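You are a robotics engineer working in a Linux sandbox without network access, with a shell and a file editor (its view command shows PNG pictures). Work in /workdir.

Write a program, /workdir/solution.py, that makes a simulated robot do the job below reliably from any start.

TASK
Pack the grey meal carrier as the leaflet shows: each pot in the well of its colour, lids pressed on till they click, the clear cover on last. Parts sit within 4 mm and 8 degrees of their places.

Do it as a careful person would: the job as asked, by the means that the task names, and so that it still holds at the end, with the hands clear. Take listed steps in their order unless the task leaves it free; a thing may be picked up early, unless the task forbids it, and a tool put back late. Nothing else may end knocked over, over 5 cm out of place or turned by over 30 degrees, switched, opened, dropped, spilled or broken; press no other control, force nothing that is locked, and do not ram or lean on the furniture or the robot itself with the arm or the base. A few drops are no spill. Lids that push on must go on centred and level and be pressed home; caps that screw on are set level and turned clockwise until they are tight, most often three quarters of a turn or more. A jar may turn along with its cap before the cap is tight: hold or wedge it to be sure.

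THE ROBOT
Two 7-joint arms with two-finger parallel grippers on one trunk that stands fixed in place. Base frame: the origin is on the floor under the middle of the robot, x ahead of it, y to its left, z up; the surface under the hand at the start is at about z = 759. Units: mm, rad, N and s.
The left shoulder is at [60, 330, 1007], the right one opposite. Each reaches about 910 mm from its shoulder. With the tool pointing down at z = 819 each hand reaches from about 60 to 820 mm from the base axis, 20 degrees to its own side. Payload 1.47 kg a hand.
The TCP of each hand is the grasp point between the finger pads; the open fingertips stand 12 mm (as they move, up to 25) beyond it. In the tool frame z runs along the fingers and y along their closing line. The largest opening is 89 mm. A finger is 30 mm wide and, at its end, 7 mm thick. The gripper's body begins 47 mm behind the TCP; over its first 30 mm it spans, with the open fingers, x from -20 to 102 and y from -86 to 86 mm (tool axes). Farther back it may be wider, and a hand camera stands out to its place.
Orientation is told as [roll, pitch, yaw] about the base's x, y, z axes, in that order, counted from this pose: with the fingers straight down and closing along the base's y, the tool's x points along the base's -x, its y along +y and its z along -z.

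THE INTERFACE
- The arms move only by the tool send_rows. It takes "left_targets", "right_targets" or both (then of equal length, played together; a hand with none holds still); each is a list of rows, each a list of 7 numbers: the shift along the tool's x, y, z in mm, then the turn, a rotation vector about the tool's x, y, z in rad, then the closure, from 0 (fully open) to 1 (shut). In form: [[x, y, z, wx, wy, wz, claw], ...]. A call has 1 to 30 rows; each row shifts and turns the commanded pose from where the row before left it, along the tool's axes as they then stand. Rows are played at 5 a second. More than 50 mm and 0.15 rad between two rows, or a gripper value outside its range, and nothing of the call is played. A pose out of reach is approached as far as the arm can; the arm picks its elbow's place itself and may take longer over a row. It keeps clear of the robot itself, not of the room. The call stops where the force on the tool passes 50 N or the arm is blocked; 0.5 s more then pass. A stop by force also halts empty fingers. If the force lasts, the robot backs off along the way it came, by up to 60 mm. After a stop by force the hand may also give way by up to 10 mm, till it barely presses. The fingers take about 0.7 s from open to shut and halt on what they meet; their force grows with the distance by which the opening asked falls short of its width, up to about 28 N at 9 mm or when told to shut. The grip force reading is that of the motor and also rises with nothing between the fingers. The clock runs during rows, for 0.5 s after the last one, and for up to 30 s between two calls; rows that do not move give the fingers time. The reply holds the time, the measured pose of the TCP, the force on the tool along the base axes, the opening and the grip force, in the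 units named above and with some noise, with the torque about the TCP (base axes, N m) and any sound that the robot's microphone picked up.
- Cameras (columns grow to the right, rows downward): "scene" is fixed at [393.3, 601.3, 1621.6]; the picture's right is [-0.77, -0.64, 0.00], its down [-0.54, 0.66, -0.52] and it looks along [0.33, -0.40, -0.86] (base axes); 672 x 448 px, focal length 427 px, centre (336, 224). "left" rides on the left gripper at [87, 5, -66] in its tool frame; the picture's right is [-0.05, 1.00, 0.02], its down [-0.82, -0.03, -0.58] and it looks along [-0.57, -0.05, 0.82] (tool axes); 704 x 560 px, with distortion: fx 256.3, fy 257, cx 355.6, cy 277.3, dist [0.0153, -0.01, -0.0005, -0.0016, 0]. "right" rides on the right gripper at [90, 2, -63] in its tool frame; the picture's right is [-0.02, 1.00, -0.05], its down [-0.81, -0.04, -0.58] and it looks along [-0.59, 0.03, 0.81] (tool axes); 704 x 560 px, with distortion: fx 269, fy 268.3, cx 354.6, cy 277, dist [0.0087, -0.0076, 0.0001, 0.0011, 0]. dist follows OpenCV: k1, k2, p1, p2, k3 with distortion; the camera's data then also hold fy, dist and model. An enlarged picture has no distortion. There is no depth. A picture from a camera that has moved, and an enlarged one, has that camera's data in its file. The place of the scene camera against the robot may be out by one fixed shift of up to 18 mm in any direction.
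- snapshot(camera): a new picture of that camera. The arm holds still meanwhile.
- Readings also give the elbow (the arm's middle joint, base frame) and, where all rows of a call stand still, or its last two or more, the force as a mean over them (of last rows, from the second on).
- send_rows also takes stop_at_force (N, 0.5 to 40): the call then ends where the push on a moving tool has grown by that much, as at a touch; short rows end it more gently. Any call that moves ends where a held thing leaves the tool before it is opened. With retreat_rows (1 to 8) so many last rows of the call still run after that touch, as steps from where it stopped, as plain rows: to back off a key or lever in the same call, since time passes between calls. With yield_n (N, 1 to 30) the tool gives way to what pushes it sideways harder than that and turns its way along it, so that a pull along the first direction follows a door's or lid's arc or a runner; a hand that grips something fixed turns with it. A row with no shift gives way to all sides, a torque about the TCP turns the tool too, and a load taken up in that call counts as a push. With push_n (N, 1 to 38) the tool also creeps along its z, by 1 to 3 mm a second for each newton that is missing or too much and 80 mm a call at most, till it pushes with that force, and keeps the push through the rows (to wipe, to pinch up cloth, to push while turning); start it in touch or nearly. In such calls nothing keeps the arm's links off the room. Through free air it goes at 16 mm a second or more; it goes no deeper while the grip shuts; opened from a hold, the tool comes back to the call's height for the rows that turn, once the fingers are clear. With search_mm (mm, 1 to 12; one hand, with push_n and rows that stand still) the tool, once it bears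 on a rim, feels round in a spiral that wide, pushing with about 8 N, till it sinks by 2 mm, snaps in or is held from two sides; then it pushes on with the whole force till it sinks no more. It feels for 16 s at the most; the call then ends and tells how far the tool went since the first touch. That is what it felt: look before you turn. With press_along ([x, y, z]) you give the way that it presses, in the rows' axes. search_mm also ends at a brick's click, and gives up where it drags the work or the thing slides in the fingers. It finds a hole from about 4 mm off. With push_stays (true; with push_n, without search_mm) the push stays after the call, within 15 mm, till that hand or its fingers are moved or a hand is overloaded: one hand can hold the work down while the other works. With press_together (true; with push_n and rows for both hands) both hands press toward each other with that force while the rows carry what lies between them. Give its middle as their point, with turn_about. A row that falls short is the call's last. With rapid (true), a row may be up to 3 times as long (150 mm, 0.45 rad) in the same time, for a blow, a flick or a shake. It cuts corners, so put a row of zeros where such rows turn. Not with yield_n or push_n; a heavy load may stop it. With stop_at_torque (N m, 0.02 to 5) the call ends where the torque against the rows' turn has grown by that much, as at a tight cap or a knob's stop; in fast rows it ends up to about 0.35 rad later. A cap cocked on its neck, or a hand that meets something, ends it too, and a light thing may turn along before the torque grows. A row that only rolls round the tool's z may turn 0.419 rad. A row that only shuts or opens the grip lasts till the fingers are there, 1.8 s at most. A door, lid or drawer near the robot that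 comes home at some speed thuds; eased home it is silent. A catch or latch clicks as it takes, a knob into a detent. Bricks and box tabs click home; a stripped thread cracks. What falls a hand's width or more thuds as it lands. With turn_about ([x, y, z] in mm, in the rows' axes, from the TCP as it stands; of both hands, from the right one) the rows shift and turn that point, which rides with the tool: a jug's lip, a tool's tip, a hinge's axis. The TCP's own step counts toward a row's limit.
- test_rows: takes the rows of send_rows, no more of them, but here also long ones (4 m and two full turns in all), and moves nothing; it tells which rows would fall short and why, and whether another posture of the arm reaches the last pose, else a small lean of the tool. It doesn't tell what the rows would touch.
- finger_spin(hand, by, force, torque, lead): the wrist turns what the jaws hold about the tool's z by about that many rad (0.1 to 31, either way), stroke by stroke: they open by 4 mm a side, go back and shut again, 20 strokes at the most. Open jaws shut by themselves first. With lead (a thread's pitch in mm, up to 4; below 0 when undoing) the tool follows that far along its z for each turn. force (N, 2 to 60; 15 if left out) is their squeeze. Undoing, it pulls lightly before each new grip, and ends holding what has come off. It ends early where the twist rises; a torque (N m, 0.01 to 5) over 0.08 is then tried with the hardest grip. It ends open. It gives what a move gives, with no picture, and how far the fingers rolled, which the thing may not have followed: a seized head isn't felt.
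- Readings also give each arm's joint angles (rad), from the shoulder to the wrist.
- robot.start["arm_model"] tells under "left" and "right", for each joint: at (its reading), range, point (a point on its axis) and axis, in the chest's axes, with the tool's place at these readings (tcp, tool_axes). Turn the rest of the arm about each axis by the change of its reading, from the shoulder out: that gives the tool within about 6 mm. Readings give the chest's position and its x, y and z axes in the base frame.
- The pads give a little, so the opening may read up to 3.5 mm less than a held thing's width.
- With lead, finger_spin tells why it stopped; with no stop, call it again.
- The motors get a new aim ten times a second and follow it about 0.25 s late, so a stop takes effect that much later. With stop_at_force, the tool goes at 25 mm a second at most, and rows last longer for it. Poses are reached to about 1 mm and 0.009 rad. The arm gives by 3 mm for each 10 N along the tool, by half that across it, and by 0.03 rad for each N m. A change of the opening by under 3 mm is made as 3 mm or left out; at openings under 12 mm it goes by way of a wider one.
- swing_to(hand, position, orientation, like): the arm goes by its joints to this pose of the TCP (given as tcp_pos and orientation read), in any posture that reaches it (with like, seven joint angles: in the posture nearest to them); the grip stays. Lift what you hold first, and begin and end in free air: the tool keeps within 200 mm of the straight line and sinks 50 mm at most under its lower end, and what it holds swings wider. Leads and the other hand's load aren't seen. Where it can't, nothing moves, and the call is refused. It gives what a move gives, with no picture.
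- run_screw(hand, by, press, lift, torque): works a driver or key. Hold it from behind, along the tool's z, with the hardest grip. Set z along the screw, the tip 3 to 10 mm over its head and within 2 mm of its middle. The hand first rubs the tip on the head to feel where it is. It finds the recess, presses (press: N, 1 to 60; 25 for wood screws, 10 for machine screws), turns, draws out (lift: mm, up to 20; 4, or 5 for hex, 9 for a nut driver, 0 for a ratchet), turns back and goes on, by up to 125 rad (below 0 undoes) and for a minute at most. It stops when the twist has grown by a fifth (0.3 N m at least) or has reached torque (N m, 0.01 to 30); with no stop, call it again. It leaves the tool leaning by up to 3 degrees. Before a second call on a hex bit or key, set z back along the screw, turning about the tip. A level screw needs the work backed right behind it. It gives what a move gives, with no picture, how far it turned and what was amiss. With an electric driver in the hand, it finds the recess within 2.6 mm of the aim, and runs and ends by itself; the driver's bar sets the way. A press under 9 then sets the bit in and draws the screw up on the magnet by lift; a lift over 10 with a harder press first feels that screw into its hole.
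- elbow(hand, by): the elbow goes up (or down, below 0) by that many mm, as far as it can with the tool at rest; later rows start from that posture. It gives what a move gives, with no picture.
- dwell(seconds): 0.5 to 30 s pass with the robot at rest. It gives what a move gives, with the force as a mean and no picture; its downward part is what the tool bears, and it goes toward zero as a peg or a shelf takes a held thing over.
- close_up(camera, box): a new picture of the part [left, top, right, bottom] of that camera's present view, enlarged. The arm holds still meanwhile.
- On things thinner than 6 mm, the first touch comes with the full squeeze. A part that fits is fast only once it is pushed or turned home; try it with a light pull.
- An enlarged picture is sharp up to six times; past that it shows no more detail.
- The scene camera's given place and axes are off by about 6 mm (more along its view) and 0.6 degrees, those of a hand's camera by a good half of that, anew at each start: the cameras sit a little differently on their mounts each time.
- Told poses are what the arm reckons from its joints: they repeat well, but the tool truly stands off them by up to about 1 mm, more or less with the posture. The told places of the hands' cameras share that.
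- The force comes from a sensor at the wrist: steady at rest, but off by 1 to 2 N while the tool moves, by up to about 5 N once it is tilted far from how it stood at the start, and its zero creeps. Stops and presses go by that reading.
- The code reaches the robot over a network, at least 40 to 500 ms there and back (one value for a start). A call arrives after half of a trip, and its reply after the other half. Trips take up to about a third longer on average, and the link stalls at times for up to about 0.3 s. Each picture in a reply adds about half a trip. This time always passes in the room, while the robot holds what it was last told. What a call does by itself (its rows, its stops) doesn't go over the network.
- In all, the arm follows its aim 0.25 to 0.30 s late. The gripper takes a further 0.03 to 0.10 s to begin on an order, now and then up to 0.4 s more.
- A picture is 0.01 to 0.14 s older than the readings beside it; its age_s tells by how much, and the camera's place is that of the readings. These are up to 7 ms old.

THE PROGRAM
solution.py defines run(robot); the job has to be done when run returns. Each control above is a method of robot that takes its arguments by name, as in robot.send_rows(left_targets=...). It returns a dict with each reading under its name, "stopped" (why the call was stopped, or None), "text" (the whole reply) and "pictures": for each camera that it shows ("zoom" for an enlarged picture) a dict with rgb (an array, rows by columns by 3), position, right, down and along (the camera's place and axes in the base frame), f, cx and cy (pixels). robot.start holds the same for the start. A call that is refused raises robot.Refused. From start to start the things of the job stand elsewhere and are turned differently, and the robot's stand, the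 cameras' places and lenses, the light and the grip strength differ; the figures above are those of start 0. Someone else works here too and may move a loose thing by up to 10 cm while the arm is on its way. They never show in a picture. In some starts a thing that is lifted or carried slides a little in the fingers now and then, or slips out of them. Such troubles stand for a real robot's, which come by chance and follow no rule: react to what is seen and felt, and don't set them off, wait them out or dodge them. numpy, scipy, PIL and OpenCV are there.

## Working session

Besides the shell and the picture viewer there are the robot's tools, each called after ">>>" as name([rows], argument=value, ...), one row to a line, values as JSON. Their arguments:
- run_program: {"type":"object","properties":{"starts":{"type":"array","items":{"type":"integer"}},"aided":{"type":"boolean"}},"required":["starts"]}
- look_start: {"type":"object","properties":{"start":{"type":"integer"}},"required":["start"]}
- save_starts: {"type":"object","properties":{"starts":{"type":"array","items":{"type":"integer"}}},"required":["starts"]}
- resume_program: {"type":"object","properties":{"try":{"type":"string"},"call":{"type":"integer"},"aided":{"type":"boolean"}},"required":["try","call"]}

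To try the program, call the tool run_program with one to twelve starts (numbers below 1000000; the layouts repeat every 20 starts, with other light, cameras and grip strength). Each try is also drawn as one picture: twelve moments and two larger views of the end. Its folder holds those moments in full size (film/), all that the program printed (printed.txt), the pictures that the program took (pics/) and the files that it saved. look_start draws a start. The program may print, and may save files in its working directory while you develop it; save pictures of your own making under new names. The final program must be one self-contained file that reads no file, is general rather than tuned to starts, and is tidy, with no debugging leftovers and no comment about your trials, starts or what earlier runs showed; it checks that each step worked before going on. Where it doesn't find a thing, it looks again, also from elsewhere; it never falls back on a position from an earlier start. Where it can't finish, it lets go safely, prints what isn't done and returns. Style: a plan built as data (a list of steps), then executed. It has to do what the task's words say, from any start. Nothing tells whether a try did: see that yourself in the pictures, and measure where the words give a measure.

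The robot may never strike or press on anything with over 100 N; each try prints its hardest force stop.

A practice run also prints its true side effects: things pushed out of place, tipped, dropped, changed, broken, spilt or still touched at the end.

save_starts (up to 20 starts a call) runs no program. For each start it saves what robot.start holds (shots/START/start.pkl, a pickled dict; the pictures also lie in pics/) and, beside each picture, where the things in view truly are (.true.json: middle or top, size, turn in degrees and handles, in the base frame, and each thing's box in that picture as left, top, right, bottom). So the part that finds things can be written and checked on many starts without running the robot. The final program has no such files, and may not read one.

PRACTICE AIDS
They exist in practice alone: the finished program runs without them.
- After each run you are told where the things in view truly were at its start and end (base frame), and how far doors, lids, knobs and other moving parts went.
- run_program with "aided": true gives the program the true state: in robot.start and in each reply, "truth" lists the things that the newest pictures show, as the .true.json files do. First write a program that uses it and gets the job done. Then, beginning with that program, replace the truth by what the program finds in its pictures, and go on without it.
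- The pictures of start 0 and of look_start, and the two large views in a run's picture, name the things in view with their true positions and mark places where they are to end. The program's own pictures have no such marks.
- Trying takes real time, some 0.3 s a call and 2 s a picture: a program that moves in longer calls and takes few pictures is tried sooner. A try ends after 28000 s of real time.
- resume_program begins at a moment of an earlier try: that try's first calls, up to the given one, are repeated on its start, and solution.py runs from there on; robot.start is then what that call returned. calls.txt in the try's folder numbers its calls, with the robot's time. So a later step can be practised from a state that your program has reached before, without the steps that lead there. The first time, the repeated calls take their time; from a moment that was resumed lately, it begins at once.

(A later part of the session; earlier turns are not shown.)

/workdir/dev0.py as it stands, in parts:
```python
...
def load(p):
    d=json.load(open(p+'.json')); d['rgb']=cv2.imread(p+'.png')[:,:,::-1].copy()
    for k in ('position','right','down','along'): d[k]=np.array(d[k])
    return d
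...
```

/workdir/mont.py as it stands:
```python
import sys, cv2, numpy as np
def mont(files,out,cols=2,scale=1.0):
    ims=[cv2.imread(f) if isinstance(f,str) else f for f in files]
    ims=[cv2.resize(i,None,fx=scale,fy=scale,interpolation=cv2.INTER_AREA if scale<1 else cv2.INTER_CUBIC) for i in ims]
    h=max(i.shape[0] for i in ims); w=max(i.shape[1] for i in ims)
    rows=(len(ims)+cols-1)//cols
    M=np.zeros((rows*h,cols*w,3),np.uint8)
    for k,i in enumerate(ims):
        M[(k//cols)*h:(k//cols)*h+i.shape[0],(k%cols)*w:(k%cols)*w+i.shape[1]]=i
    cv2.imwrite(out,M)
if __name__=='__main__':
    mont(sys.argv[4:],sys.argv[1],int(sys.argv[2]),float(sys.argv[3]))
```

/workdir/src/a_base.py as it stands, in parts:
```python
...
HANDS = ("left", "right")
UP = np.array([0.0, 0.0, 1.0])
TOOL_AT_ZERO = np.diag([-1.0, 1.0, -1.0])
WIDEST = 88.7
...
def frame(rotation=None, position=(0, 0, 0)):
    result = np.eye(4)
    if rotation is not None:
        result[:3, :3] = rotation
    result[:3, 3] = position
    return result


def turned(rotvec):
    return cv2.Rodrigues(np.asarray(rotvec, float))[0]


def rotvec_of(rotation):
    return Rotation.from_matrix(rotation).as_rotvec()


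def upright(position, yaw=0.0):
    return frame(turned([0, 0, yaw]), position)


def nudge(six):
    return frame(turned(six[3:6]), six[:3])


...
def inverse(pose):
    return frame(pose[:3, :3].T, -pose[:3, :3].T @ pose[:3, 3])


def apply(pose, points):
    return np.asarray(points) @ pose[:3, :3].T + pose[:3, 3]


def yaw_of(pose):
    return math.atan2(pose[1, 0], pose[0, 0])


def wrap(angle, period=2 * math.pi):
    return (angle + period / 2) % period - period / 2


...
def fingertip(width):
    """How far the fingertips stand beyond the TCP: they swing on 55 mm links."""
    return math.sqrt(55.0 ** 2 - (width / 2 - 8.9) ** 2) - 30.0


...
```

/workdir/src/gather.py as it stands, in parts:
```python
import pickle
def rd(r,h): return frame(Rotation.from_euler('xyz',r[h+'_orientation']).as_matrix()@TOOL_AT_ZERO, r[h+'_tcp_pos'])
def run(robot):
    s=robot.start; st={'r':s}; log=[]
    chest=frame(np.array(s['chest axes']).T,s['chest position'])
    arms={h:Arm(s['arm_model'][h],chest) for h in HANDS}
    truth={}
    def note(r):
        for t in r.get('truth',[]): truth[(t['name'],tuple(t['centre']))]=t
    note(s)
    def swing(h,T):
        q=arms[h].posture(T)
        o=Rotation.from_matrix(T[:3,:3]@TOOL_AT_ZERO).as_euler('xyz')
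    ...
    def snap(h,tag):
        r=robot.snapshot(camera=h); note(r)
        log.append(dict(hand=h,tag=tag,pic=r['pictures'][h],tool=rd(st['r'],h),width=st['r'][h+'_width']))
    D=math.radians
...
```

```bash
cd /workdir; cat > src/b_shapes.py <<'E'


# ---------------------------------------------------------------- shapes
# A body's frame lies at the middle of its foot. Sizes are those of the largest set; one scale fits them all.

@dataclass(frozen=True)
class Edges:
    """Points on edges, with the edges' directions and the direction that leads off the body."""
    points: np.ndarray
    along: np.ndarray
    outward: np.ndarray

    def __add__(self, other):
        return Edges(*(np.vstack(pair) for pair in zip(self.arrays(), other.arrays())))

    def __getitem__(self, chosen):
        return Edges(*(array[chosen] for array in self.arrays()))

    def arrays(self):
        return self.points, self.along, self.outward


def line(start, end, outward, step=2.5, trim=2.0):
    start, end = np.array(start, float), np.array(end, float)
    length = np.linalg.norm(end - start)
    along = (end - start) / length
    marks = np.linspace(trim, length - trim, max(2, int(length / step)))
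    return Edges(start + marks[:, None] * along, np.tile(along, (len(marks), 1)), np.tile(outward, (len(marks), 1)))


def circle(radius, height, centre=(0, 0), count=64):
    angles = np.arange(count) * 2 * math.pi / count
    outward = np.c_[np.cos(angles), np.sin(angles), np.zeros(count)]
    return Edges(radius * outward + [*centre, height], np.cross(UP, outward), outward)


def rectangle(size, height, centre=(0, 0), step=2.5):
    middle, (x, y) = np.array([*centre, height]), np.diag([size[0] / 2, size[1] / 2, 0])[:2]
    sides = [line(middle + out - side, middle + out + side, out / np.linalg.norm(out), step)
             for out, side in ((x, y), (-x, y), (y, x), (-y, x))]
    return sum(sides[1:], sides[0])


def box_distance(points, middle, half):
    excess = np.abs(points - middle) - half
    return np.linalg.norm(np.maximum(excess, 0), axis=-1) + np.minimum(excess.max(axis=-1), 0)


@dataclass(frozen=True)
class Box:
    size: tuple
    rounding: float = 0.0
    is_round = False

    def outline(self, scale):
        return rectangle(np.array(self.size) * scale - self.rounding, self.size[2] * scale)

    def distance(self, points, scale):
        half = np.array(self.size) * scale / 2
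        return box_distance(points, half * UP, half)

    def edges(self, eye, scale):
        """The silhouette as seen from `eye`."""
        half = np.array(self.size) * scale / 2
        middle, core, unit, found = half * UP, half - self.rounding, np.eye(3), []
        for a, b, c in ((0, 1, 2), (1, 2, 0), (2, 0, 1)):
            for sign_b, sign_c in ((1, 1), (1, -1), (-1, 1), (-1, -1)):
                faces = sign_b * unit[b], sign_c * unit[c]
                centre = middle + core * (faces[0] + faces[1])
                outward = np.cross(unit[a], eye - centre)
                outward *= math.copysign(1 / np.linalg.norm(outward), outward @ (faces[0] + faces[1]))
                if min(outward @ faces[0], outward @ faces[1]) > 0:
                    centre = centre + self.rounding * outward
                    found.append(line(centre - core[a] * unit[a], centre + core[a] * unit[a], outward, trim=1.0))
        return sum(found[1:], found[0])


@dataclass(frozen=True)
class Round:
    size: tuple
    foot: float
    is_round = True

    def outline(self, scale):
        return circle(self.size[0] * scale / 2, self.size[2] * scale)

    def distance(self, points, scale):
        radius, foot, height = self.size[0] * scale / 2, self.foot * scale / 2, self.size[2] * scale
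        wall = foot + (radius - foot) * np.clip(points[..., 2] / height, 0, 1)
        flat = np.stack([np.hypot(points[..., 0], points[..., 1]) - wall,
                         np.abs(points[..., 2] - height / 2) - height / 2], axis=-1)
        return np.linalg.norm(np.maximum(flat, 0), axis=-1) + np.minimum(flat.max(axis=-1), 0)

    def edges(self, eye, scale):
        """The whole top rim and the rest of the silhouette as seen from `eye`."""
        radius, foot, height = self.size[0] * scale / 2, self.foot * scale / 2, self.size[2] * scale
        slope, low, found = (radius - foot) / height, circle(foot, 0), circle(radius, height)
        facing = np.sum((low.outward - slope * UP) * (eye - low.points), axis=1)
        found = found + low[facing > 0.25 * np.linalg.norm(eye)]
        cosine = (foot + slope * eye[2]) / max(math.hypot(*eye[:2]), 1e-6)
        if cosine < 0.9 and height > radius:
            for sign in (1, -1):
                angle = math.atan2(eye[1], eye[0]) + sign * math.acos(cosine)
                outward = np.array([math.cos(angle), math.sin(angle), 0])
                found = found + line(foot * outward, radius * outward + height * UP, outward, trim=4.0)
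        return found


WELLS = ((-99.5, 40.5), (-18.5, 40.5), (-99.5, -40.5), (-18.5, -40.5))
RING_RADII = (27.0, 33.0)
POCKETS = {"cold pack": ((46.5, 0.0), (25.0, 128.0)),
           "juice": ((104.0, 36.0), (39.0, 49.0)),
           "oatcakes": ((104.0, -36.5), (31.0, 55.0))}
DECK = (278.0, 168.0)
FLOOR = 8.0


class Carrier(Box):
    def markings(self, scale):
        height = self.size[2] * scale
        found = [circle(radius * scale, height, np.array(well) * scale, 40) for well in WELLS for radius in RING_RADII]
        found += [rectangle(np.array(size) * scale, height, np.array(centre) * scale, 3.0)
                  for centre, size in POCKETS.values()]
        return sum(found[1:], found[0])

    def outline(self, scale):
        return self.markings(scale) + rectangle(np.array(DECK) * scale, self.size[2] * scale, step=6.0)

    def edges(self, eye, scale):
        return self.markings(scale)


@dataclass(frozen=True)
class Fingers:
    """The outline of the fully open fingers in the tool frame."""
    half_width: float = 16.0
    inner: float = WIDEST / 2
    outer: float = WIDEST / 2 + 6.0
    tip: float = 12.0

    def edges(self, eye, scale):
        x, found = self.half_width, []
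        for sign in (1, -1):
            inner, outer = sign * self.inner, sign * self.outer
            found += [line((-x, inner, self.tip - 3), (-x, inner, -22), (-1, -sign, 0), 1.5),
                      line((-x + 2, inner, self.tip), (x - 4, inner, self.tip), (0, -sign, 1), 1.5),
                      line((x, inner, self.tip), (x, outer, self.tip), (1, 0, 1), 0.5, 1.5),
                      line((x, outer, self.tip), (x, outer, -3), (0, sign, 0), 1.5)]
        return sum(found[1:], found[0])


def hand_boxes(width):
    """The hand as boxes (low corner, high corner) in the tool frame, the parts that its camera sees first."""
    tip, gap, boxes = fingertip(width), width / 2, []
    for sign in (1, -1):
        for x, near, far, back, front in ((16, gap, gap + 7, tip - 19, tip), (16, gap, gap + 13, tip - 42, tip - 18),
                                          (18, gap, gap + 19, tip - 52, tip - 40),
                                          (18, min(gap, 10 + gap / 2), gap + 28, tip - 62, tip - 49),
                                          (18, 0, max(gap + 38, 50), -80, tip - 56)):
            low, high = sorted((sign * near, sign * far))
            boxes.append(((-x, low, back), (x, high, front)))
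    boxes += [((-20, -58, -80), (20, 58, -46)),
              ((-32, -55, -115), (32, 55, -80)), ((-40, -40, -150), (40, 40, -115)),
              ((70, -20, -88), (106, 20, -47)), ((35, -8, -135), (85, 8, -80)),
              ((-66, -20, -128), (-30, 20, -84))]
    return np.array(boxes, float)


SEEN_BOXES = 11
CORNERS = np.array([[x, y, z] for x in (0, 1) for y in (0, 1) for z in (0, 1)])


@dataclass(frozen=True)
class Kind:
    name: str
    shape: object
    hue: float = None
    spread: float = 15.0


POT = Round((53.6, 53.6, 56.0), 44.0)
CARRIER = Kind("carrier", Carrier((290.0, 180.0, 38.0)))
POTS = (Kind("blue pot", POT, 215, 18), Kind("yellow pot", POT, 53, 10),
        Kind("red pot", POT, 355, 18), Kind("green pot", POT, 110, 35))
COLD_PACK = Kind("cold pack", Box((22.0, 125.0, 62.0), 3.0), 185, 14)
JUICE = Kind("juice", Box((36.0, 46.0, 66.0), 2.0), 35, 10)
OATCAKES = Kind("oatcakes", Box((28.0, 52.0, 52.0), 2.0), 275, 25)
LID = Kind("lid", Round((60.0, 60.0, 10.5), 60.0))
HANDLE = Kind("cover", Box((72.0, 14.0, 16.0), 3.0), 135, 25)
COVER = Box((290.0, 180.0, 60.0))


@dataclass(eq=False)
class Thing:
    kind: Kind
    pose: np.ndarray
    scale: float
    packed: bool = False

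    @property
    def size(self):
        return np.array(self.kind.shape.size) * self.scale

    @property
    def position(self):
        return self.pose[:3, 3]

    def at(self, pose):
        return replace(self, pose=pose)

    def distance(self, points):
        return self.kind.shape.distance(apply(inverse(self.pose), points), self.scale)
E
cat > src/c_vision.py <<'E'


# ---------------------------------------------------------------- pictures

class Picture:
    """One picture of a hand's camera. `mount` is the camera's pose in the tool frame."""

    def __init__(self, data, told_mount, mount, opening):
        self.rgb = np.asarray(data["rgb"], np.float32)
        self.tool = self.told_pose(data) @ inverse(told_mount)
        self.mount, self.opening = mount, opening
        self.focal = np.array([data["f"], data.get("fy", data["f"])])
        self.centre = np.array([data["cx"], data["cy"]]) - 0.5
        self.lens = data.get("dist", [0.0] * 5)
        self.free = self.beside_hand()
        white = np.median(self.sample(self.rgb, self.pixels(apply(inverse(mount), [
            (20, y, z) for y in range(-24, 25, 4) for z in (-50, -51, -52)]))), axis=0)
        self.white = white.mean()
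        balanced = cv2.GaussianBlur(self.rgb, (0, 0), 0.7) * (self.white / white).astype(np.float32)
        self.hue, self.saturation, self.value = cv2.split(cv2.cvtColor(balanced, cv2.COLOR_RGB2HSV))
        self.colours = {}

    @staticmethod
    def told_pose(data):
        axes = np.column_stack([data["right"], data["down"], data["along"]])
        return frame(Rotation.from_matrix(axes).as_matrix(), data["position"])

    @property
    def camera(self):
        return self.tool @ self.mount

    def pixels(self, seen):
        """Pixels of points that are given in the camera's frame."""
        x, y = (seen[..., axis] / np.maximum(seen[..., 2], 1.0) for axis in (0, 1))
        k1, k2, p1, p2, k3 = self.lens
        square = np.minimum(x * x + y * y, 4.0)
        radial = 1 + square * (k1 + square * (k2 + square * k3))
        near_x, near_y = np.clip(x, -2, 2), np.clip(y, -2, 2)
        bent = np.stack([x * radial + 2 * p1 * near_x * near_y + p2 * (square + 2 * near_x ** 2),
                         y * radial + 2 * p2 * near_x * near_y + p1 * (square + 2 * near_y ** 2)], axis=-1)
        return np.clip(bent * self.focal + self.centre, -9000, 9000)

    def project(self, points):
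        return self.pixels(apply(inverse(self.camera), points))

    @staticmethod
    def sample(image, pixels):
        grid = pixels.astype(np.float32).reshape(len(pixels), -1, 2)
        values = cv2.remap(image, grid, None, cv2.INTER_LINEAR, borderMode=cv2.BORDER_CONSTANT)
        return values.reshape(pixels.shape[:-1] + image.shape[2:])

    def beside_hand(self):
        """For each pixel, how many pixels it lies from the hand and from the picture's border."""
        free = np.zeros(self.rgb.shape[:2], np.uint8)
        free[1:-1, 1:-1] = 1
        for low, high in hand_boxes(self.opening)[:SEEN_BOXES]:
            corners = self.pixels(apply(inverse(self.mount), low + CORNERS * (high - low)))
            cv2.fillConvexPoly(free, cv2.convexHull(np.round(corners).astype(np.int32)), 0)
        return cv2.distanceTransform(free, cv2.DIST_L2, 3)

    def colour(self, kind):
        """How well each pixel matches the kind's colour, from 0 to 1."""
        if kind not in self.colours:
            if kind.hue is None:
                match = np.clip((0.3 - self.saturation) / 0.12, 0, 1) * np.clip(3 * self.value / self.white - 1.8, 0, 1)
            else:
                off = np.abs(wrap(self.hue - kind.hue, 360)) / kind.spread
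                match = np.clip(1.7 - off, 0, 1) * np.clip((self.saturation - 0.12) / 0.18, 0, 1)
            self.colours[kind] = (match * (self.value > 15)).astype(np.float32)
        return self.colours[kind]

    def hidden(self, points, things):
        """Which of the points lie behind one of the things."""
        rays = self.camera[:3, 3] - points
        lengths = np.linalg.norm(rays, axis=1, keepdims=True)
        marks = np.minimum(np.arange(3.0, 200.0, 5.0), lengths) / lengths
        probes = points[:, None] + rays[:, None] * marks[..., None]
        behind = np.zeros(len(points), bool)
        for thing in things:
            if thing.distance(probes[::6, ::4]).min() < 40:
                behind |= thing.distance(probes).min(axis=1) < 1.5
        return behind


# ---------------------------------------------------------------- fitting shapes to edges

@dataclass
class Sight:
    """A shape in a picture. `place` gives its pose in the camera's frame and its scale for a fit's parameters."""
    picture: Picture
    kind: Kind
    place: object
    others: tuple = ()
    lowest: float = -math.inf

    def match(self, values, reach):
        """Look for the picture's edges up to `reach` pixels to either side of the shape's."""
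        picture, (pose, scale) = self.picture, self.place(values)
        edges = self.kind.shape.edges(inverse(pose)[:3, 3], scale)
        edges = edges[edges.points[:, 2] > self.lowest]
        self.expected = len(edges.points)
        pixels, ahead, outside = (picture.pixels(apply(pose, edges.points + step))
                                  for step in (0, 0.3 * edges.along, 0.3 * edges.outward))
        normals = (ahead - pixels)[:, ::-1] * [1, -1]
        normals /= np.linalg.norm(normals, axis=1, keepdims=True) + 1e-9
        normals *= np.sign(np.sum(normals * (outside - pixels), axis=1, keepdims=True))
        usable = np.ones(len(pixels), bool)
        if self.kind is not FINGERS:
            usable = picture.sample(picture.free, pixels) > 3 + reach / 2
            usable &= ~picture.hidden(apply(picture.camera @ pose, edges.points), self.others)
        self.points, self.normals, self.scale = edges.points[usable], normals[usable], scale
        self.targets, self.weights = pixels[usable], np.zeros(usable.sum())
        if not usable.any():
            return
        offsets = np.arange(-reach - 1.5, reach + 1.6, 0.5)
        probes = self.targets[:, None] + offsets[:, None] * self.normals[:, None]
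        sideways = self.normals[:, None, ::-1] * [1, -1]
        profile = sum(picture.sample(picture.rgb, probes + side * sideways) for side in (-1, 0, 1)) / 3
        steps = profile[:, 4:] - profile[:, :-4]
        strength = np.linalg.norm(steps, axis=2)
        probes, offsets = probes[:, 2:-2], offsets[2:-2]
        appeal = np.sqrt(strength) * np.exp(-0.35 * (offsets / reach) ** 2)
        if self.kind is FINGERS:
            appeal *= (steps.sum(axis=2) > 0) * (profile[:, :-4].mean(axis=2) < 0.6 * picture.white)
        elif self.kind.hue is not None:
            inside, beyond = (picture.sample(picture.colour(self.kind), probes + by * self.normals[:, None])
                              for by in (-1.5, 2.5))
            appeal *= np.clip(0.15 + inside - 0.6 * beyond, 0.05, 1)
        peaks = (strength[:, 1:-1] >= strength[:, :-2]) & (strength[:, 1:-1] > strength[:, 2:])
        appeal = appeal[:, 1:-1] * peaks
        best, rows = appeal.argmax(axis=1) + 1, np.arange(len(appeal))
        before, peak, after = (strength[rows, best + step] for step in (-1, 0, 1))
        fine = np.clip(0.5 * (before - after) / np.minimum(before - 2 * peak + after, -1e-6), -0.5, 0.5)
        self.targets = self.targets + (offsets[best] + 0.5 * fine)[:, None] * self.normals
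        self.weights = np.clip((peak - 5) / 20, 0, 1) * (appeal.max(axis=1) > 0)

    def misses(self, values):
        pose, scale = self.place(values)
        pixels = self.picture.pixels(apply(pose, self.points * (scale / self.scale)))
        return np.sum((pixels - self.targets) * self.normals, axis=1)


FINGERS = Kind("fingers", Fingers())


@dataclass
class Fit:
    values: np.ndarray
    doubt: np.ndarray
    agreeing: float
    seen: int


def fit(sights, spreads, reaches):
    """Parameters, each with a prior spread about zero, that lay the shapes' edges on the pictures' edges."""
    spreads = np.asarray(spreads, float)
    units = np.zeros(len(spreads))

    def misses(at):
        return np.concatenate([sight.misses(at * spreads) for sight in sights])

    for reach in reaches:
        for sight in sights:
            sight.match(units * spreads, reach)
        weights = np.concatenate([sight.weights for sight in sights])
        now = misses(units)
        slopes = np.column_stack([(misses(units + 1e-3 * step) - now) / 1e-3 for step in np.eye(len(units))])
        change = np.zeros(len(units))
        for width in np.geomspace(reach, max(0.6, reach / 5), 6):
            weighted = slopes.T * (0.5 * weights / (1 + ((now + slopes @ change) / width) ** 2) ** 2)
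            normal = weighted @ slopes + np.eye(len(units))
            change = -np.linalg.solve(normal, weighted @ now + units)
        units = units + change
    agreeing = np.minimum(2 * weights, 1) * (np.abs(misses(units)) < 1.2)
    return Fit(units * spreads, np.sqrt(np.diag(np.linalg.inv(normal))) * spreads,
               agreeing.sum() / max(len(agreeing), 1), len(agreeing))


def refine(thing, pictures, spreads, reaches, others=(), lowest=-math.inf):
    """The thing where the pictures show it; it may shift and turn about the middle of its top."""
    top = frame(None, thing.size * UP)

    def pose(values):
        return thing.pose @ top @ nudge(values) @ inverse(top)

    sights = [Sight(picture, thing.kind, lambda values, view=inverse(picture.camera): (view @ pose(values), thing.scale),
                    others, lowest) for picture in pictures]
    result = fit(sights, np.maximum(spreads, 1e-5), reaches)
    return thing.at(pose(result.values)), result


# ---------------------------------------------------------------- searching the worktop

class TopView:
    """Pictures laid over each other as seen from above at one height."""
    CELL = 2.0

    def __init__(self, pictures, height, area, others=(), kind=None):
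        (left, right), (low, high) = area
        self.origin = np.array([left, low, height])
        x, y = np.meshgrid(np.arange(left, right, self.CELL / 2), np.arange(low, high, self.CELL / 2))
        points = np.stack([x, y, np.full_like(x, height)], axis=-1)
        total = 0
        for picture in pictures:
            pixels = picture.project(points)
            image = cv2.GaussianBlur(picture.sample(picture.rgb, pixels), (0, 0), 0.8)
            dx, dy = cv2.Sobel(image, cv2.CV_32F, 1, 0) / 8, cv2.Sobel(image, cv2.CV_32F, 0, 1) / 8
            energy = (dx * dx + dy * dy).sum(axis=2) + 3.0 ** 2
            layers = [(dx * dx - dy * dy).sum(axis=2) / energy, (2 * dx * dy).sum(axis=2) / energy,
                      np.zeros_like(energy), np.ones_like(energy)]
            if kind is not None:
                layers[2] = cv2.dilate(picture.sample(picture.colour(kind), pixels), np.ones((3, 3), np.uint8))
            free = (picture.free > 4).astype(np.float32)
            for other in others:
                cv2.fillConvexPoly(free, self.shadow(picture, other, height), 0)
            total = total + np.stack(layers, axis=-1) * picture.sample(free, pixels)[..., None]
        total = cv2.GaussianBlur(total, (0, 0), 1.0)[::2, ::2]
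        self.directions, self.colour, self.seen = total[..., :2].copy(), total[..., 2].copy(), total[..., 3].copy()

    @staticmethod
    def shadow(picture, thing, height):
        """The outline, in the picture, of what stands of the thing at about this height and above."""
        top = apply(thing.pose, thing.kind.shape.outline(thing.scale).points)
        if top[:, 2].max() < height - 4:
            return np.zeros((1, 2), np.int32)
        low = np.c_[top[:, :2], np.minimum(top[:, 2], max(height, thing.position[2]))]
        return cv2.convexHull(np.round(picture.project(np.vstack([top, low]))).astype(np.int32))

    def scores(self, outline, yaw, coloured):
        """For each cell, how well the outline fits there at this yaw."""
        rotation = turned([0, 0, yaw])
        cells = (outline.points @ rotation.T)[:, :2] / self.CELL
        x, y = (outline.outward @ rotation.T)[:, :2].T
        half = int(np.abs(cells).max()) + 2

        def stamp(values, shrink=1.0):
            kernel = np.zeros((2 * half + 1, 2 * half + 1), np.float32)
            np.add.at(kernel, tuple(np.round(cells * shrink + half).astype(int).T[::-1]), values / len(x))
            return kernel

        def spread(layer, kernel):
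            return cv2.filter2D(layer, -1, kernel, borderType=cv2.BORDER_CONSTANT)

        seen = spread(self.seen, stamp(np.ones(len(x)))) + 0.25
        score = (spread(self.directions[..., 0], stamp(x * x - y * y))
                 + spread(self.directions[..., 1], stamp(2 * x * y))) / seen
        if coloured:
            inside = sum(stamp(np.ones(len(x)), shrink) for shrink in coloured) / len(coloured)
            score = score * spread(self.colour, inside) / (spread(self.seen, inside) + 0.1)
        return score

    def best(self, outline, yaws, count, coloured=()):
        """The best separate places of the outline as (score, position of its middle, yaw)."""
        maps = np.array([self.scores(outline, yaw, coloured) for yaw in yaws])
        top, which, found = maps.max(axis=0), maps.argmax(axis=0), []
        for _ in range(count):
            row, column = np.unravel_index(top.argmax(), top.shape)
            found.append((top[row, column], self.origin + self.CELL * np.array([column, row, 0]),
                          yaws[which[row, column]]))
            cv2.circle(top, (int(column), int(row)), int(25 / self.CELL), -1.0, -1)
        return found
E
cat > dev1.py <<'E'
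import pickle, glob, time, json
src=''.join(open(f'/workdir/src/{n}.py').read() for n in ('a_base','b_shapes','c_vision'))
exec(src)
from mont import mont
def rd(r,h): return frame(Rotation.from_euler('xyz',r[h+'_orientation']).as_matrix()@TOOL_AT_ZERO, r[h+'_tcp_pos'])
RUNS=sorted(glob.glob('/workdir/runs/00[56]_start*'))
def loadrun(r):
    D=pickle.load(open(r+'/log.pkl','rb')); s=D['start']
    told={h:inverse(rd(s,h))@Picture.told_pose(s['pictures'][h]) for h in HANDS}
    pics={(l['hand'],l['tag']):Picture(l['pic'],told[l['hand']],told[l['hand']].copy(),l['width']) for l in D['log']}
    return D,told,pics
def draw(pic,sights=(),k=1,values=None):
    im=cv2.resize(np.clip(pic.rgb,0,255).astype(np.uint8)[:,:,::-1],None,fx=k,fy=k,interpolation=cv2.INTER_CUBIC)
    for s in sights:
        if s.picture is not pic: continue
        pose,sc=s.place(values); px=pic.pixels(apply(pose,s.points*sc/s.scale)); m=s.misses(values)
        for p,e,w in zip(px,m,s.weights):
            cv2.circle(im,tuple(np.round((p+.5)*k-.5).astype(int)),1,(0,255,0) if abs(e)<1.2 and w>.2 else (0,0,255),-1)
    return im
def drawthing(im,pic,t,k=1,col=(255,0,255)):
    e=t.kind.shape.edges(apply(inverse(t.pose),pic.camera[:3,3]),t.scale)
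    for p in pic.project(apply(t.pose,e.points)): cv2.circle(im,tuple(np.round((p+.5)*k-.5).astype(int)),1 if k>1 else 0,col,-1)
    return im
E
cat > t1.py <<'E'
from dev1 import *
def calib(pics,hand,carrier,reaches=(14,10,7,5,3,2,2)):
    n=len(pics); mount=pics[0].mount
    def cm(v): return mount@nudge(v[:6])
    sights=[]
    for i,p in enumerate(pics):
        def place(v,i=i,p=p):
            return inverse(p.tool@nudge(v[11+6*i:17+6*i])@cm(v))@carrier.pose@nudge([*v[6:9],0,0,v[9]]), carrier.scale*(1+v[10])
        sights+=[Sight(p,CARRIER,place),Sight(p,FINGERS,lambda v:(inverse(cm(v)),1.0))]
    r=fit(sights,[3]*3+[.006]*3+[10,10,10,.05,.04]+[.4,.4,.4,.001,.001,.001]*n,reaches)
    v=r.values
    return cm(v),Thing(CARRIER,carrier.pose@nudge([*v[6:9],0,0,v[9]]),carrier.scale*(1+v[10])),r,sights
if __name__=='__main__':
  out={}
  for run in RUNS:
    D,told,pics=loadrun(run); c=D['truth'][0]
    for h in HANDS:
        P=[p for (hh,t),p in pics.items() if hh==h and t in ('s1','s2','c1','c2','c3','cover')]
        t0=time.time()
        m,car,r,S=calib(P,h,Thing(CARRIER,upright([*c['centre'][:2],c['foot_top_z'][0]],math.radians(c['yaw'])),c['size'][0]/290))
        d=inverse(told[h])@m
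        print(run[-7:],h[0],(m[:3,3]-told[h][:3,3]).round(1),np.degrees(rotvec_of(d[:3,:3])).round(2),(car.position+[0,0,19*car.scale]-c['centre']).round(1),round(math.degrees(yaw_of(car.pose))-c['yaw'],1),round(car.scale*290-c['size'][0],1),'%.2f'%r.agreeing,np.abs(r.values[11:].reshape(-1,6)[:,:3]).max().round(1),'%.1fs'%(time.time()-t0))
        if run==RUNS[0] and h=='left': mont([draw(p,S,2,r.values) for p in P[2:4]],'tmp/a.png',1,1)
E
python3 t1.py
```

```text
_start0 l [-5.9 -4.5  1.9] [ 0.5   0.22 -0.07] [-0.8 -0.2 -0.8] -0.2 -4.5 0.94 0.7 0.5s
_start0 r [-0.8  0.6 -2.4] [ 0.37 -0.22  0.11] [-0.5 -0.1 -1.7] -0.2 -2.4 0.91 0.0 0.2s
start21 l [-6.9 -1.4  7.4] [-0.01  0.19 -0.09] [ 0.2 -0.6 -3.2] -0.1 -4.6 0.92 0.5 0.5s
start21 r [-1.4 -0.8 -1.3] [ 0.    0.35 -0.  ] [ 0.4  0.3 -2.7] 0.0 -2.3 0.82 0.2 0.2s
start22 l [-8.8  1.5  7.8] [-0.24  0.4  -0.15] [ 0.9  0.2 -3. ] -0.3 -5.1 0.93 0.7 0.5s
start22 r [1.8 0.8 7.6] [-0.24 -0.03  0.36] [ 1.8  1.4 -4.4] -0.2 -2.7 0.91 0.2 0.2s
start23 l [-3.5  0.3 -0. ] [0.19 0.16 0.  ] [-1.8 -0.9 -1.9] -0.5 -4.8 0.94 0.6 0.5s
start23 r [ 4.6 -6.4 -1.6] [ 0.07  0.18 -0.07] [ 0.5  0.6 -4.9] -0.4 -2.4 0.90 0.2 0.2s
start24 l [-5.2  1.5  5.3] [-0.08  0.41 -0.37] [ 0.1  0.1 -0.3] 0.4 -3.7 0.91 0.8 0.5s
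start24 r [-1.8 -1.8  1.9] [ 0.07  0.02 -0.15] [ 0.7 -0.4 -1.2] 0.3 -1.9 0.93 0.2 0.2s
start26 l [-0.6  2.6  3.3] [-0.01  0.01 -0.09] [ 0.2 -1.   1.2] 0.1 -3.3 0.77 0.2 0.5s
start26 r [ 2.  -2.5  1.4] [ 0.42  0.21 -0.11] [ 0.8  1.1 -5.1] 0.2 -2.1 0.91 0.1 0.2s
start27 l [-4.8  1.4  0.7] [-0.2   0.02 -0.08] [-0.2  0.4 -0.1] -0.0 -4.6 0.92 0.7 0.5s
start27 r [ 0.9 -1.   0.6] [ 0.17 -0.3   0.21] [-1.4 -0.1 -0.6] 0.1 -3.4 0.77 0.1 0.2s
start28 l [-2.9 -1.6  4.3] [ 0.22  0.14 -0.21] [ 0.2 -0.5 -0.7] 0.5 -4.4 0.93 0.8 0.5s
start28 r [ 0.4 -0.2 -0. ] [-0.07  0.09 -0.03] [ 5.1 -0.5 -3.4] 0.3 -1.0 0.78 0.1 0.2s
start30 l [ 6.2  3.1 -6.4] [ 0.06  0.5  -0.04] [ 0.6 -0.8 -1.1] 0.2 -3.8 0.79 0.4 0.5s
start30 r [-2.5  0.1  2. ] [ 0.05 -0.11 -0.1 ] [ 2.1  0.8 -5.9] 0.3 -1.4 0.93 0.1 0.2s
start32 l [-0.3 -0.5  3.5] [-0.31  0.23 -0.1 ] [0.6 0.6 1.2] -0.1 -3.8 0.79 0.3 0.5s
start32 r [ 0.8 -0.8  0.4] [0.39 0.07 0.18] [ 1.3  1.4 -1.6] -0.1 -2.8 0.81 0.1 0.2s
start33 l [ 0.7 -1.5  0.5] [0.27 0.08 0.05] [-0.1  0.4 -0.1] -0.0 -3.9 0.92 0.6 0.5s
start33 r [-0.4  1.2  0.3] [-0.09 -0.05  0.07] [ 1.3 -1.2  4.7] -0.2 -1.4 0.79 0.2 0.2s
start34 l [-0.8 -0.1  4.7] [ 0.07  0.03 -0.15] [-0.  -0.3 -1.3] 0.2 -4.8 0.92 0.7 0.5s
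start34 r [1.8 0.2 0.8] [0.04 0.17 0.12] [-0.4  0.6 -4.5] 0.3 -3.2 0.81 0.1 0.2s
start39 l [-2.8  0.5  5. ] [-0.31 -0.08 -0.1 ] [-0.3 -0.9  0.9] 0.4 -3.8 0.80 0.2 0.5s
start39 r [-1.3 -0.  -1.5] [-0.03 -0.19  0.05] [ 3.5 -0.2 -5.8] 0.3 -0.7 0.79 0.2 0.2s<string>:369: RuntimeWarning: invalid value encountered in divide
```

```bash
cd /workdir; cat > t2.py <<'E'
from t1 import *
D,told,pics=loadrun(RUNS[4]); c=D['truth'][0]
h='right'
P=[p for (hh,t),p in pics.items() if hh==h and t in ('s1','s2','c1','c2','c3','cover')]
m,car,r,S=calib(P,h,Thing(CARRIER,upright([*c['centre'][:2],c['foot_top_z'][0]],math.radians(c['yaw'])),c['size'][0]/290))
p=P[0]; p.rgb=255*(p.rgb/255)**0.6
im=draw(p,S,5,r.values)
a=np.hstack([im[290*5:460*5,140*5:280*5],im[290*5:460*5,420*5:560*5]])
cv2.imwrite('tmp/a.png',a)
E
python3 t2.py
```

```text
(no output)
```

View /workdir/tmp/a.png

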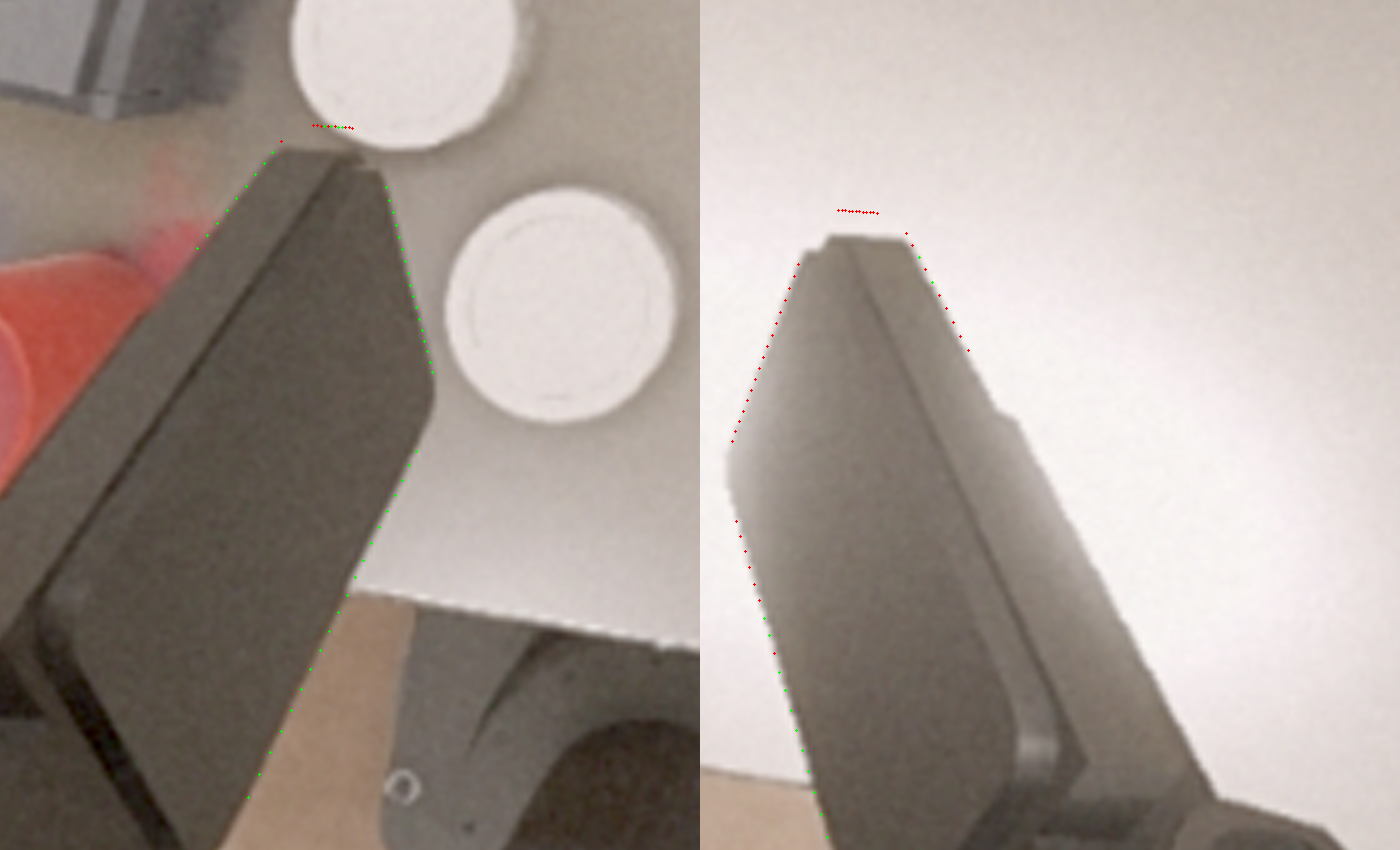

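```bash
cd /workdir; cat > t3.py <<'E'
from dev1 import *
class Feat:
    def __init__(s,e): s.e=e
    def edges(s,eye,scale): return s.e
def calib2(pics,carrier,free=True,reaches=(14,10,7,5,3,2,2)):
    n=len(pics); mount=pics[0].mount
    def cm(v): return mount@nudge(v[:6])
    sights=[]; sc=carrier.scale; H=38*sc
    feats=[]
    for w in WELLS:
        for r in RING_RADII: feats.append((np.array(w)*sc,circle(r*sc,0,count=40),len(feats)))
    for c,sz in POCKETS.values():
        e=rectangle(np.array(sz)*sc,0)
        for o in ([1,0,0],[-1,0,0],[0,1,0],[0,-1,0]):
            feats.append((np.array(c)*sc,e[e.outward@o>.9],len(feats)))
    G=11+6*n
    for i,p in enumerate(pics):
        for c,e,k in feats:
            def place(v,i=i,p=p,c=c,k=k,e=e):
                if k<8: off=[*v[G+(k//2)*2:G+(k//2)*2+2],0]; s=1+v[G+8+k%2]/RING_RADII[k%2]/sc
                else: off=e.outward[0]*v[G+10+k-8]; s=1
                return inverse(p.tool@nudge(v[11+6*i:17+6*i])@cm(v))@carrier.pose@nudge([*v[6:9],0,0,v[9]])@frame(None,np.array([*c,H])+off), s
            sights.append(Sight(p,Kind('f',Feat(e)),place))
    r=fit(sights,[3]*3+[.006]*3+[.3,.3,.4,.005,1e-5]+[.3,.3,.3,.0007,.0007,.0007]*n+[1.0]*22,reaches)
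    return cm(r.values),r,G
if __name__=='__main__':
  A=[]
  for run in RUNS:
    D,told,pics=loadrun(run); c=D['truth'][0]; h='left'
    P=[p for (hh,t),p in pics.items() if hh==h and t in ('s1','s2','c1','c2','c3')]
    sc=np.mean([c['size'][0]/290]*2+[c['size'][1]/180])
    zs=np.mean([t['foot_top_z'][0] for t in D['truth'][:13]]+[t['centre'][2]-t['size'][2]/2 for t in D['truth'][:13]]+[t['foot_top_z'][1]-t['size'][2] for t in D['truth'][:13]])
    m,r,G=calib2(P,Thing(CARRIER,upright([*c['centre'][:2],zs],math.radians(c['yaw'])),sc))
    g=r.values[G:]/sc; A.append([sc,*g])
    print(run[-7:],'%.3f'%sc,(m[:3,3]-told[h][:3,3]).round(1),r.values[6:9].round(1),'%.2f'%r.agreeing,g[8:].round(1),flush=True)
  A=np.array(A); np.set_printoptions(suppress=True,linewidth=200); print(A.mean(0).round(2)); print(A.std(0).round(2)); print([round(np.polyfit(A[:,0],A[:,k],1)[0],1) for k in range(1,23)])
E
time python3 t3.py
```

```text
_start0 0.994 [-3.6 -4.9  0.1] [-0.  -0.  -0.1] 1.00 [ -3.  -12.4  -0.1   0.5   0.2   0.3  -0.5   0.9   0.1   0.2  -0.5   0.6
   0.2  -0.1]
start21 1.000 [-5.1 -1.   2.5] [0.2 0.1 0.2] 1.00 [ -2.5 -12.7   0.    0.4   0.3   0.2  -0.4   0.9   0.2   0.2  -0.4   0.6
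   0.6  -0.4]
start22 0.996 [-7.2  1.6  2.8] [-0.1  0.3  0.2] 1.00 [ -3.4 -13.7  -0.3   0.7   0.3  -0.2  -0.8   1.1   0.2   0.   -0.8   0.9
   0.6  -0.7]
start23 0.966 [-1.6  0.4 -2.6] [ 0.3 -0.5 -0.3] 1.00 [ -3.9 -12.8   0.    0.1  -0.6   0.8  -0.5   0.6  -0.7   0.9  -0.4   0.3
  -0.4   0.4]
start24 0.970 [-3.2  1.6  3.4] [-0.   0.3  0.1] 0.99 [ -2.1 -12.4  -0.1   0.6   0.5   0.1  -0.5   1.    0.5   0.   -0.5   0.7
   0.8  -0.4]
start26 0.941 [-0.9  2.5  3.4] [0.3 0.1 0.2] 1.00 [ -2.1 -12.6   0.2   0.4   0.4   0.2  -0.1   0.8   0.4   0.2  -0.1   0.5
   0.7  -0.3]
start27 0.938 [-2.6  1.  -0.5] [-0.2  0.2  0.2] 1.00 [ -3.5 -12.7  -0.6   0.7   0.2  -0.1  -1.1   1.2   0.1   0.   -1.1   0.9
   0.5  -0.5]
start28 0.962 [-0.6 -1.9  2.6] [0.1 0.3 0.2] 1.00 [ -3.1 -12.3  -0.    0.3   0.5  -0.2  -0.5   0.7   0.4  -0.2  -0.4   0.4
   0.7  -0.6]
start30 0.923 [ 6.5  2.9 -8.2] [ 0.2  0.3 -0. ] 0.99 [ -2.8 -11.9  -0.    0.3   0.3  -0.2  -0.6   0.9   0.2  -0.   -0.6   0.6
   0.8  -0.7]
start32 0.985 [-0.2 -0.5  2.7] [-0.4  0.3  0.1] 0.99 [-2.5 -8.  -0.6  0.9  0.4  0.  -1.1  1.4  0.4 -0.  -1.   1.1  0.7 -0.5]
start33 0.932 [ 2.9 -1.9 -1.1] [-0.2  0.2  0.1] 1.00 [ -3.  -16.3  -0.4   0.8   0.4   0.1  -0.8   1.2   0.3   0.1  -0.9   0.9
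   0.6  -0.3]
start34 0.934 [1.2 0.  2.4] [0.1 0.1 0.1] 1.00 [ -4.1 -13.2  -0.2   0.2   0.1  -0.2  -0.7   0.8   0.1  -0.1  -0.7   0.5
   0.4  -0.7]
start39 0.989 [-2.8  0.5  4.5] [ 0.3 -0.   0.1] 1.00 [ -3.1 -12.6   0.1   0.2   0.1   0.2  -0.5   0.7   0.1   0.1  -0.4   0.3
   0.4  -0.3]
[  0.96   1.36  -0.24   0.61  -0.23   1.32   0.44   0.62   0.41  -3.01 -12.58  -0.15   0.47   0.24   0.08  -0.63   0.94   0.17   0.1   -0.6    0.64   0.5   -0.39]
[0.03 0.32 0.27 0.26 0.27 0.34 0.25 0.28 0.26 0.59 1.68 0.23 0.24 0.29 0.26 0.27 0.22 0.3  0.25 0.29 0.26 0.29 0.27]
[np.float64(-2.3), np.float64(-0.3), np.float64(-1.0), np.float64(-0.6), np.float64(-2.5), np.float64(-1.7), np.float64(-1.2), np.float64(-2.1), np.float64(3.7), np.float64(18.8), np.float64(0.3), np.float64(0.9), np.float64(-0.9), np.float64(3.0), np.float64(1.4), np.float64(-0.2), np.float64(-0.4), np.float64(1.8), np.float64(1.7), np.float64(0.0), np.float64(-1.8), np.float64(2.0)]<string>:369: RuntimeWarning: invalid value encountered in divide

real	0m46.224s
user	0m55.701s
sys	0m0.304s
```

```bash
cd /workdir; python3 - <<'E'
s=open('src/b_shapes.py').read()
s=s.replace("((-99.5, 40.5), (-18.5, 40.5), (-99.5, -40.5), (-18.5, -40.5))","((-98.0, 40.0), (-18.0, 40.0), (-98.0, -40.0), (-18.0, -40.0))").replace("(46.5, 0.0)","(46.0, 0.0)").replace("(104.0, 36.0)","(103.0, 36.0)").replace("(104.0, -36.5)","(103.0, -36.0)")
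open('src/b_shapes.py','w').write(s)
s=open('src/c_vision.py').read()
s=s.replace("        self.expected = len(edges.points)\n","")
open('src/c_vision.py','w').write(s)
s=open('t3.py').read()
s=s.replace("return s.e\n","return Edges(s.e.points*scale,s.e.along,s.e.outward)\n").replace("g[8:].round(1),","").replace("import *\n","import *\nnp.set_printoptions(suppress=True,linewidth=200)\n",1)
s=s.replace("A.append([sc,*g])","A.append([sc,*g]); M[run]=(m,zs,sc)").replace("  A=[]","  A=[];M={}")+"  pickle.dump(M,open('tmp/M.pkl','wb'))\n"
s=s.replace("round(np.polyfit(A[:,0],A[:,k],1)[0],1)","round(float(np.polyfit(A[:,0],A[:,k],1)[0]),1)")
open('t3.py','w').write(s)
E
export OMP_NUM_THREADS=1; python3 t3.py 2>/dev/null | tail -3
cat > t4.py <<'E'
from t3 import *
M=pickle.load(open('tmp/M.pkl','rb'))
def lines(sg):
    i=sg*44.35;o=sg*50.5
    return [(line((-15,i,7),(-15,i,-22),(-1,-sg,0),1.5),[0,-sg,0]),(line((-12,i,10.5),(11,i,10.5),(0,-sg,1),1.5),[0,0,1]),
      (line((16,sg*46,10.5),(16,o,10.5),(1,0,1),.5,.8),[0,0,1]),(line((16,o,10),(16,o,-4),(0,sg,0),1.),[0,sg,0])]
A=[]
for run in RUNS:
    D,told,pics=loadrun(run); m=M[run][0]
    P=[p for (hh,t),p in pics.items() if hh=='left']
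    row=[]
    for sg in (1,-1):
      for e,d in lines(sg):
        FINGERS=Kind('f',Feat(e)); import dev1; dev1.FINGERS=FINGERS
        S=[Sight(p,FINGERS,lambda v:(inverse(m)@frame(None,np.array(d)*v[0]),1.0)) for p in P]
        r=fit(S,[3],(8,5,3,2)); row.append(r.values[0])
    A.append(row); print(run[-7:],np.round(row,2))
A=np.array(A); print(np.median(A,0).round(2), A.mean(0).round(2), A.std(0).round(2))
E
python3 t4.py 2>/dev/null
```

```text
[ 0.96  0.03  0.12  0.03  0.15 -0.09  0.05  0.06 -0.03 -0.5  -6.48  0.18  0.1   0.21 -0.    0.1   0.17  0.14  0.1   0.14 -0.13  0.06  0.01]
[0.03 0.31 0.28 0.25 0.28 0.35 0.26 0.26 0.25 0.09 0.09 0.23 0.24 0.31 0.27 0.28 0.21 0.32 0.25 0.3  0.25 0.29 0.28]
[-1.5, -0.4, -1.1, -0.4, -2.0, -1.2, -1.2, -2.0, 0.7, 0.7, 0.1, 1.0, -0.8, 3.0, 1.2, -0.2, -0.4, 1.8, 1.5, 0.1, -1.5, 2.1]
_start0 [-0.35  0.61 -0.41  0.84 -0.74 -0.51 -0.85  1.25]
start21 [-0.79 -1.   -1.18  1.37 -0.03  0.07 -1.43  0.58]
start22 [-0.23 -0.66 -1.65  0.78 -0.4  -0.19 -1.42  0.7 ]
start23 [-0.86 -0.91 -1.29  1.23 -0.1  -0.48 -1.81  0.57]
start24 [-0.41 -0.58 -1.24  1.08 -0.39 -0.24 -1.11  0.95]
start26 [0. 0. 0. 0. 0. 0. 0. 0.]
start27 [-0.24  1.08 -0.29  0.66 -0.76 -0.16 -0.1   1.16]
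start28 [-0.05  0.48 -0.81  0.48 -0.86 -0.6  -0.75  1.28]
start30 [0. 0. 0. 0. 0. 0. 0. 0.]
start32 [0. 0. 0. 0. 0. 0. 0. 0.]
start33 [-0.18  0.47 -0.66  0.69 -0.69 -0.47 -0.83  1.14]
start34 [-0.52 -0.68 -1.49  0.9  -0.34 -0.55 -1.37  0.74]
start39 [0. 0. 0. 0. 0. 0. 0. 0.]
[-0.23  0.   -0.66  0.69 -0.34 -0.19 -0.83  0.7 ] [-0.28 -0.09 -0.69  0.62 -0.33 -0.24 -0.74  0.64] [0.29 0.62 0.6  0.47 0.32 0.24 0.63 0.49]
```

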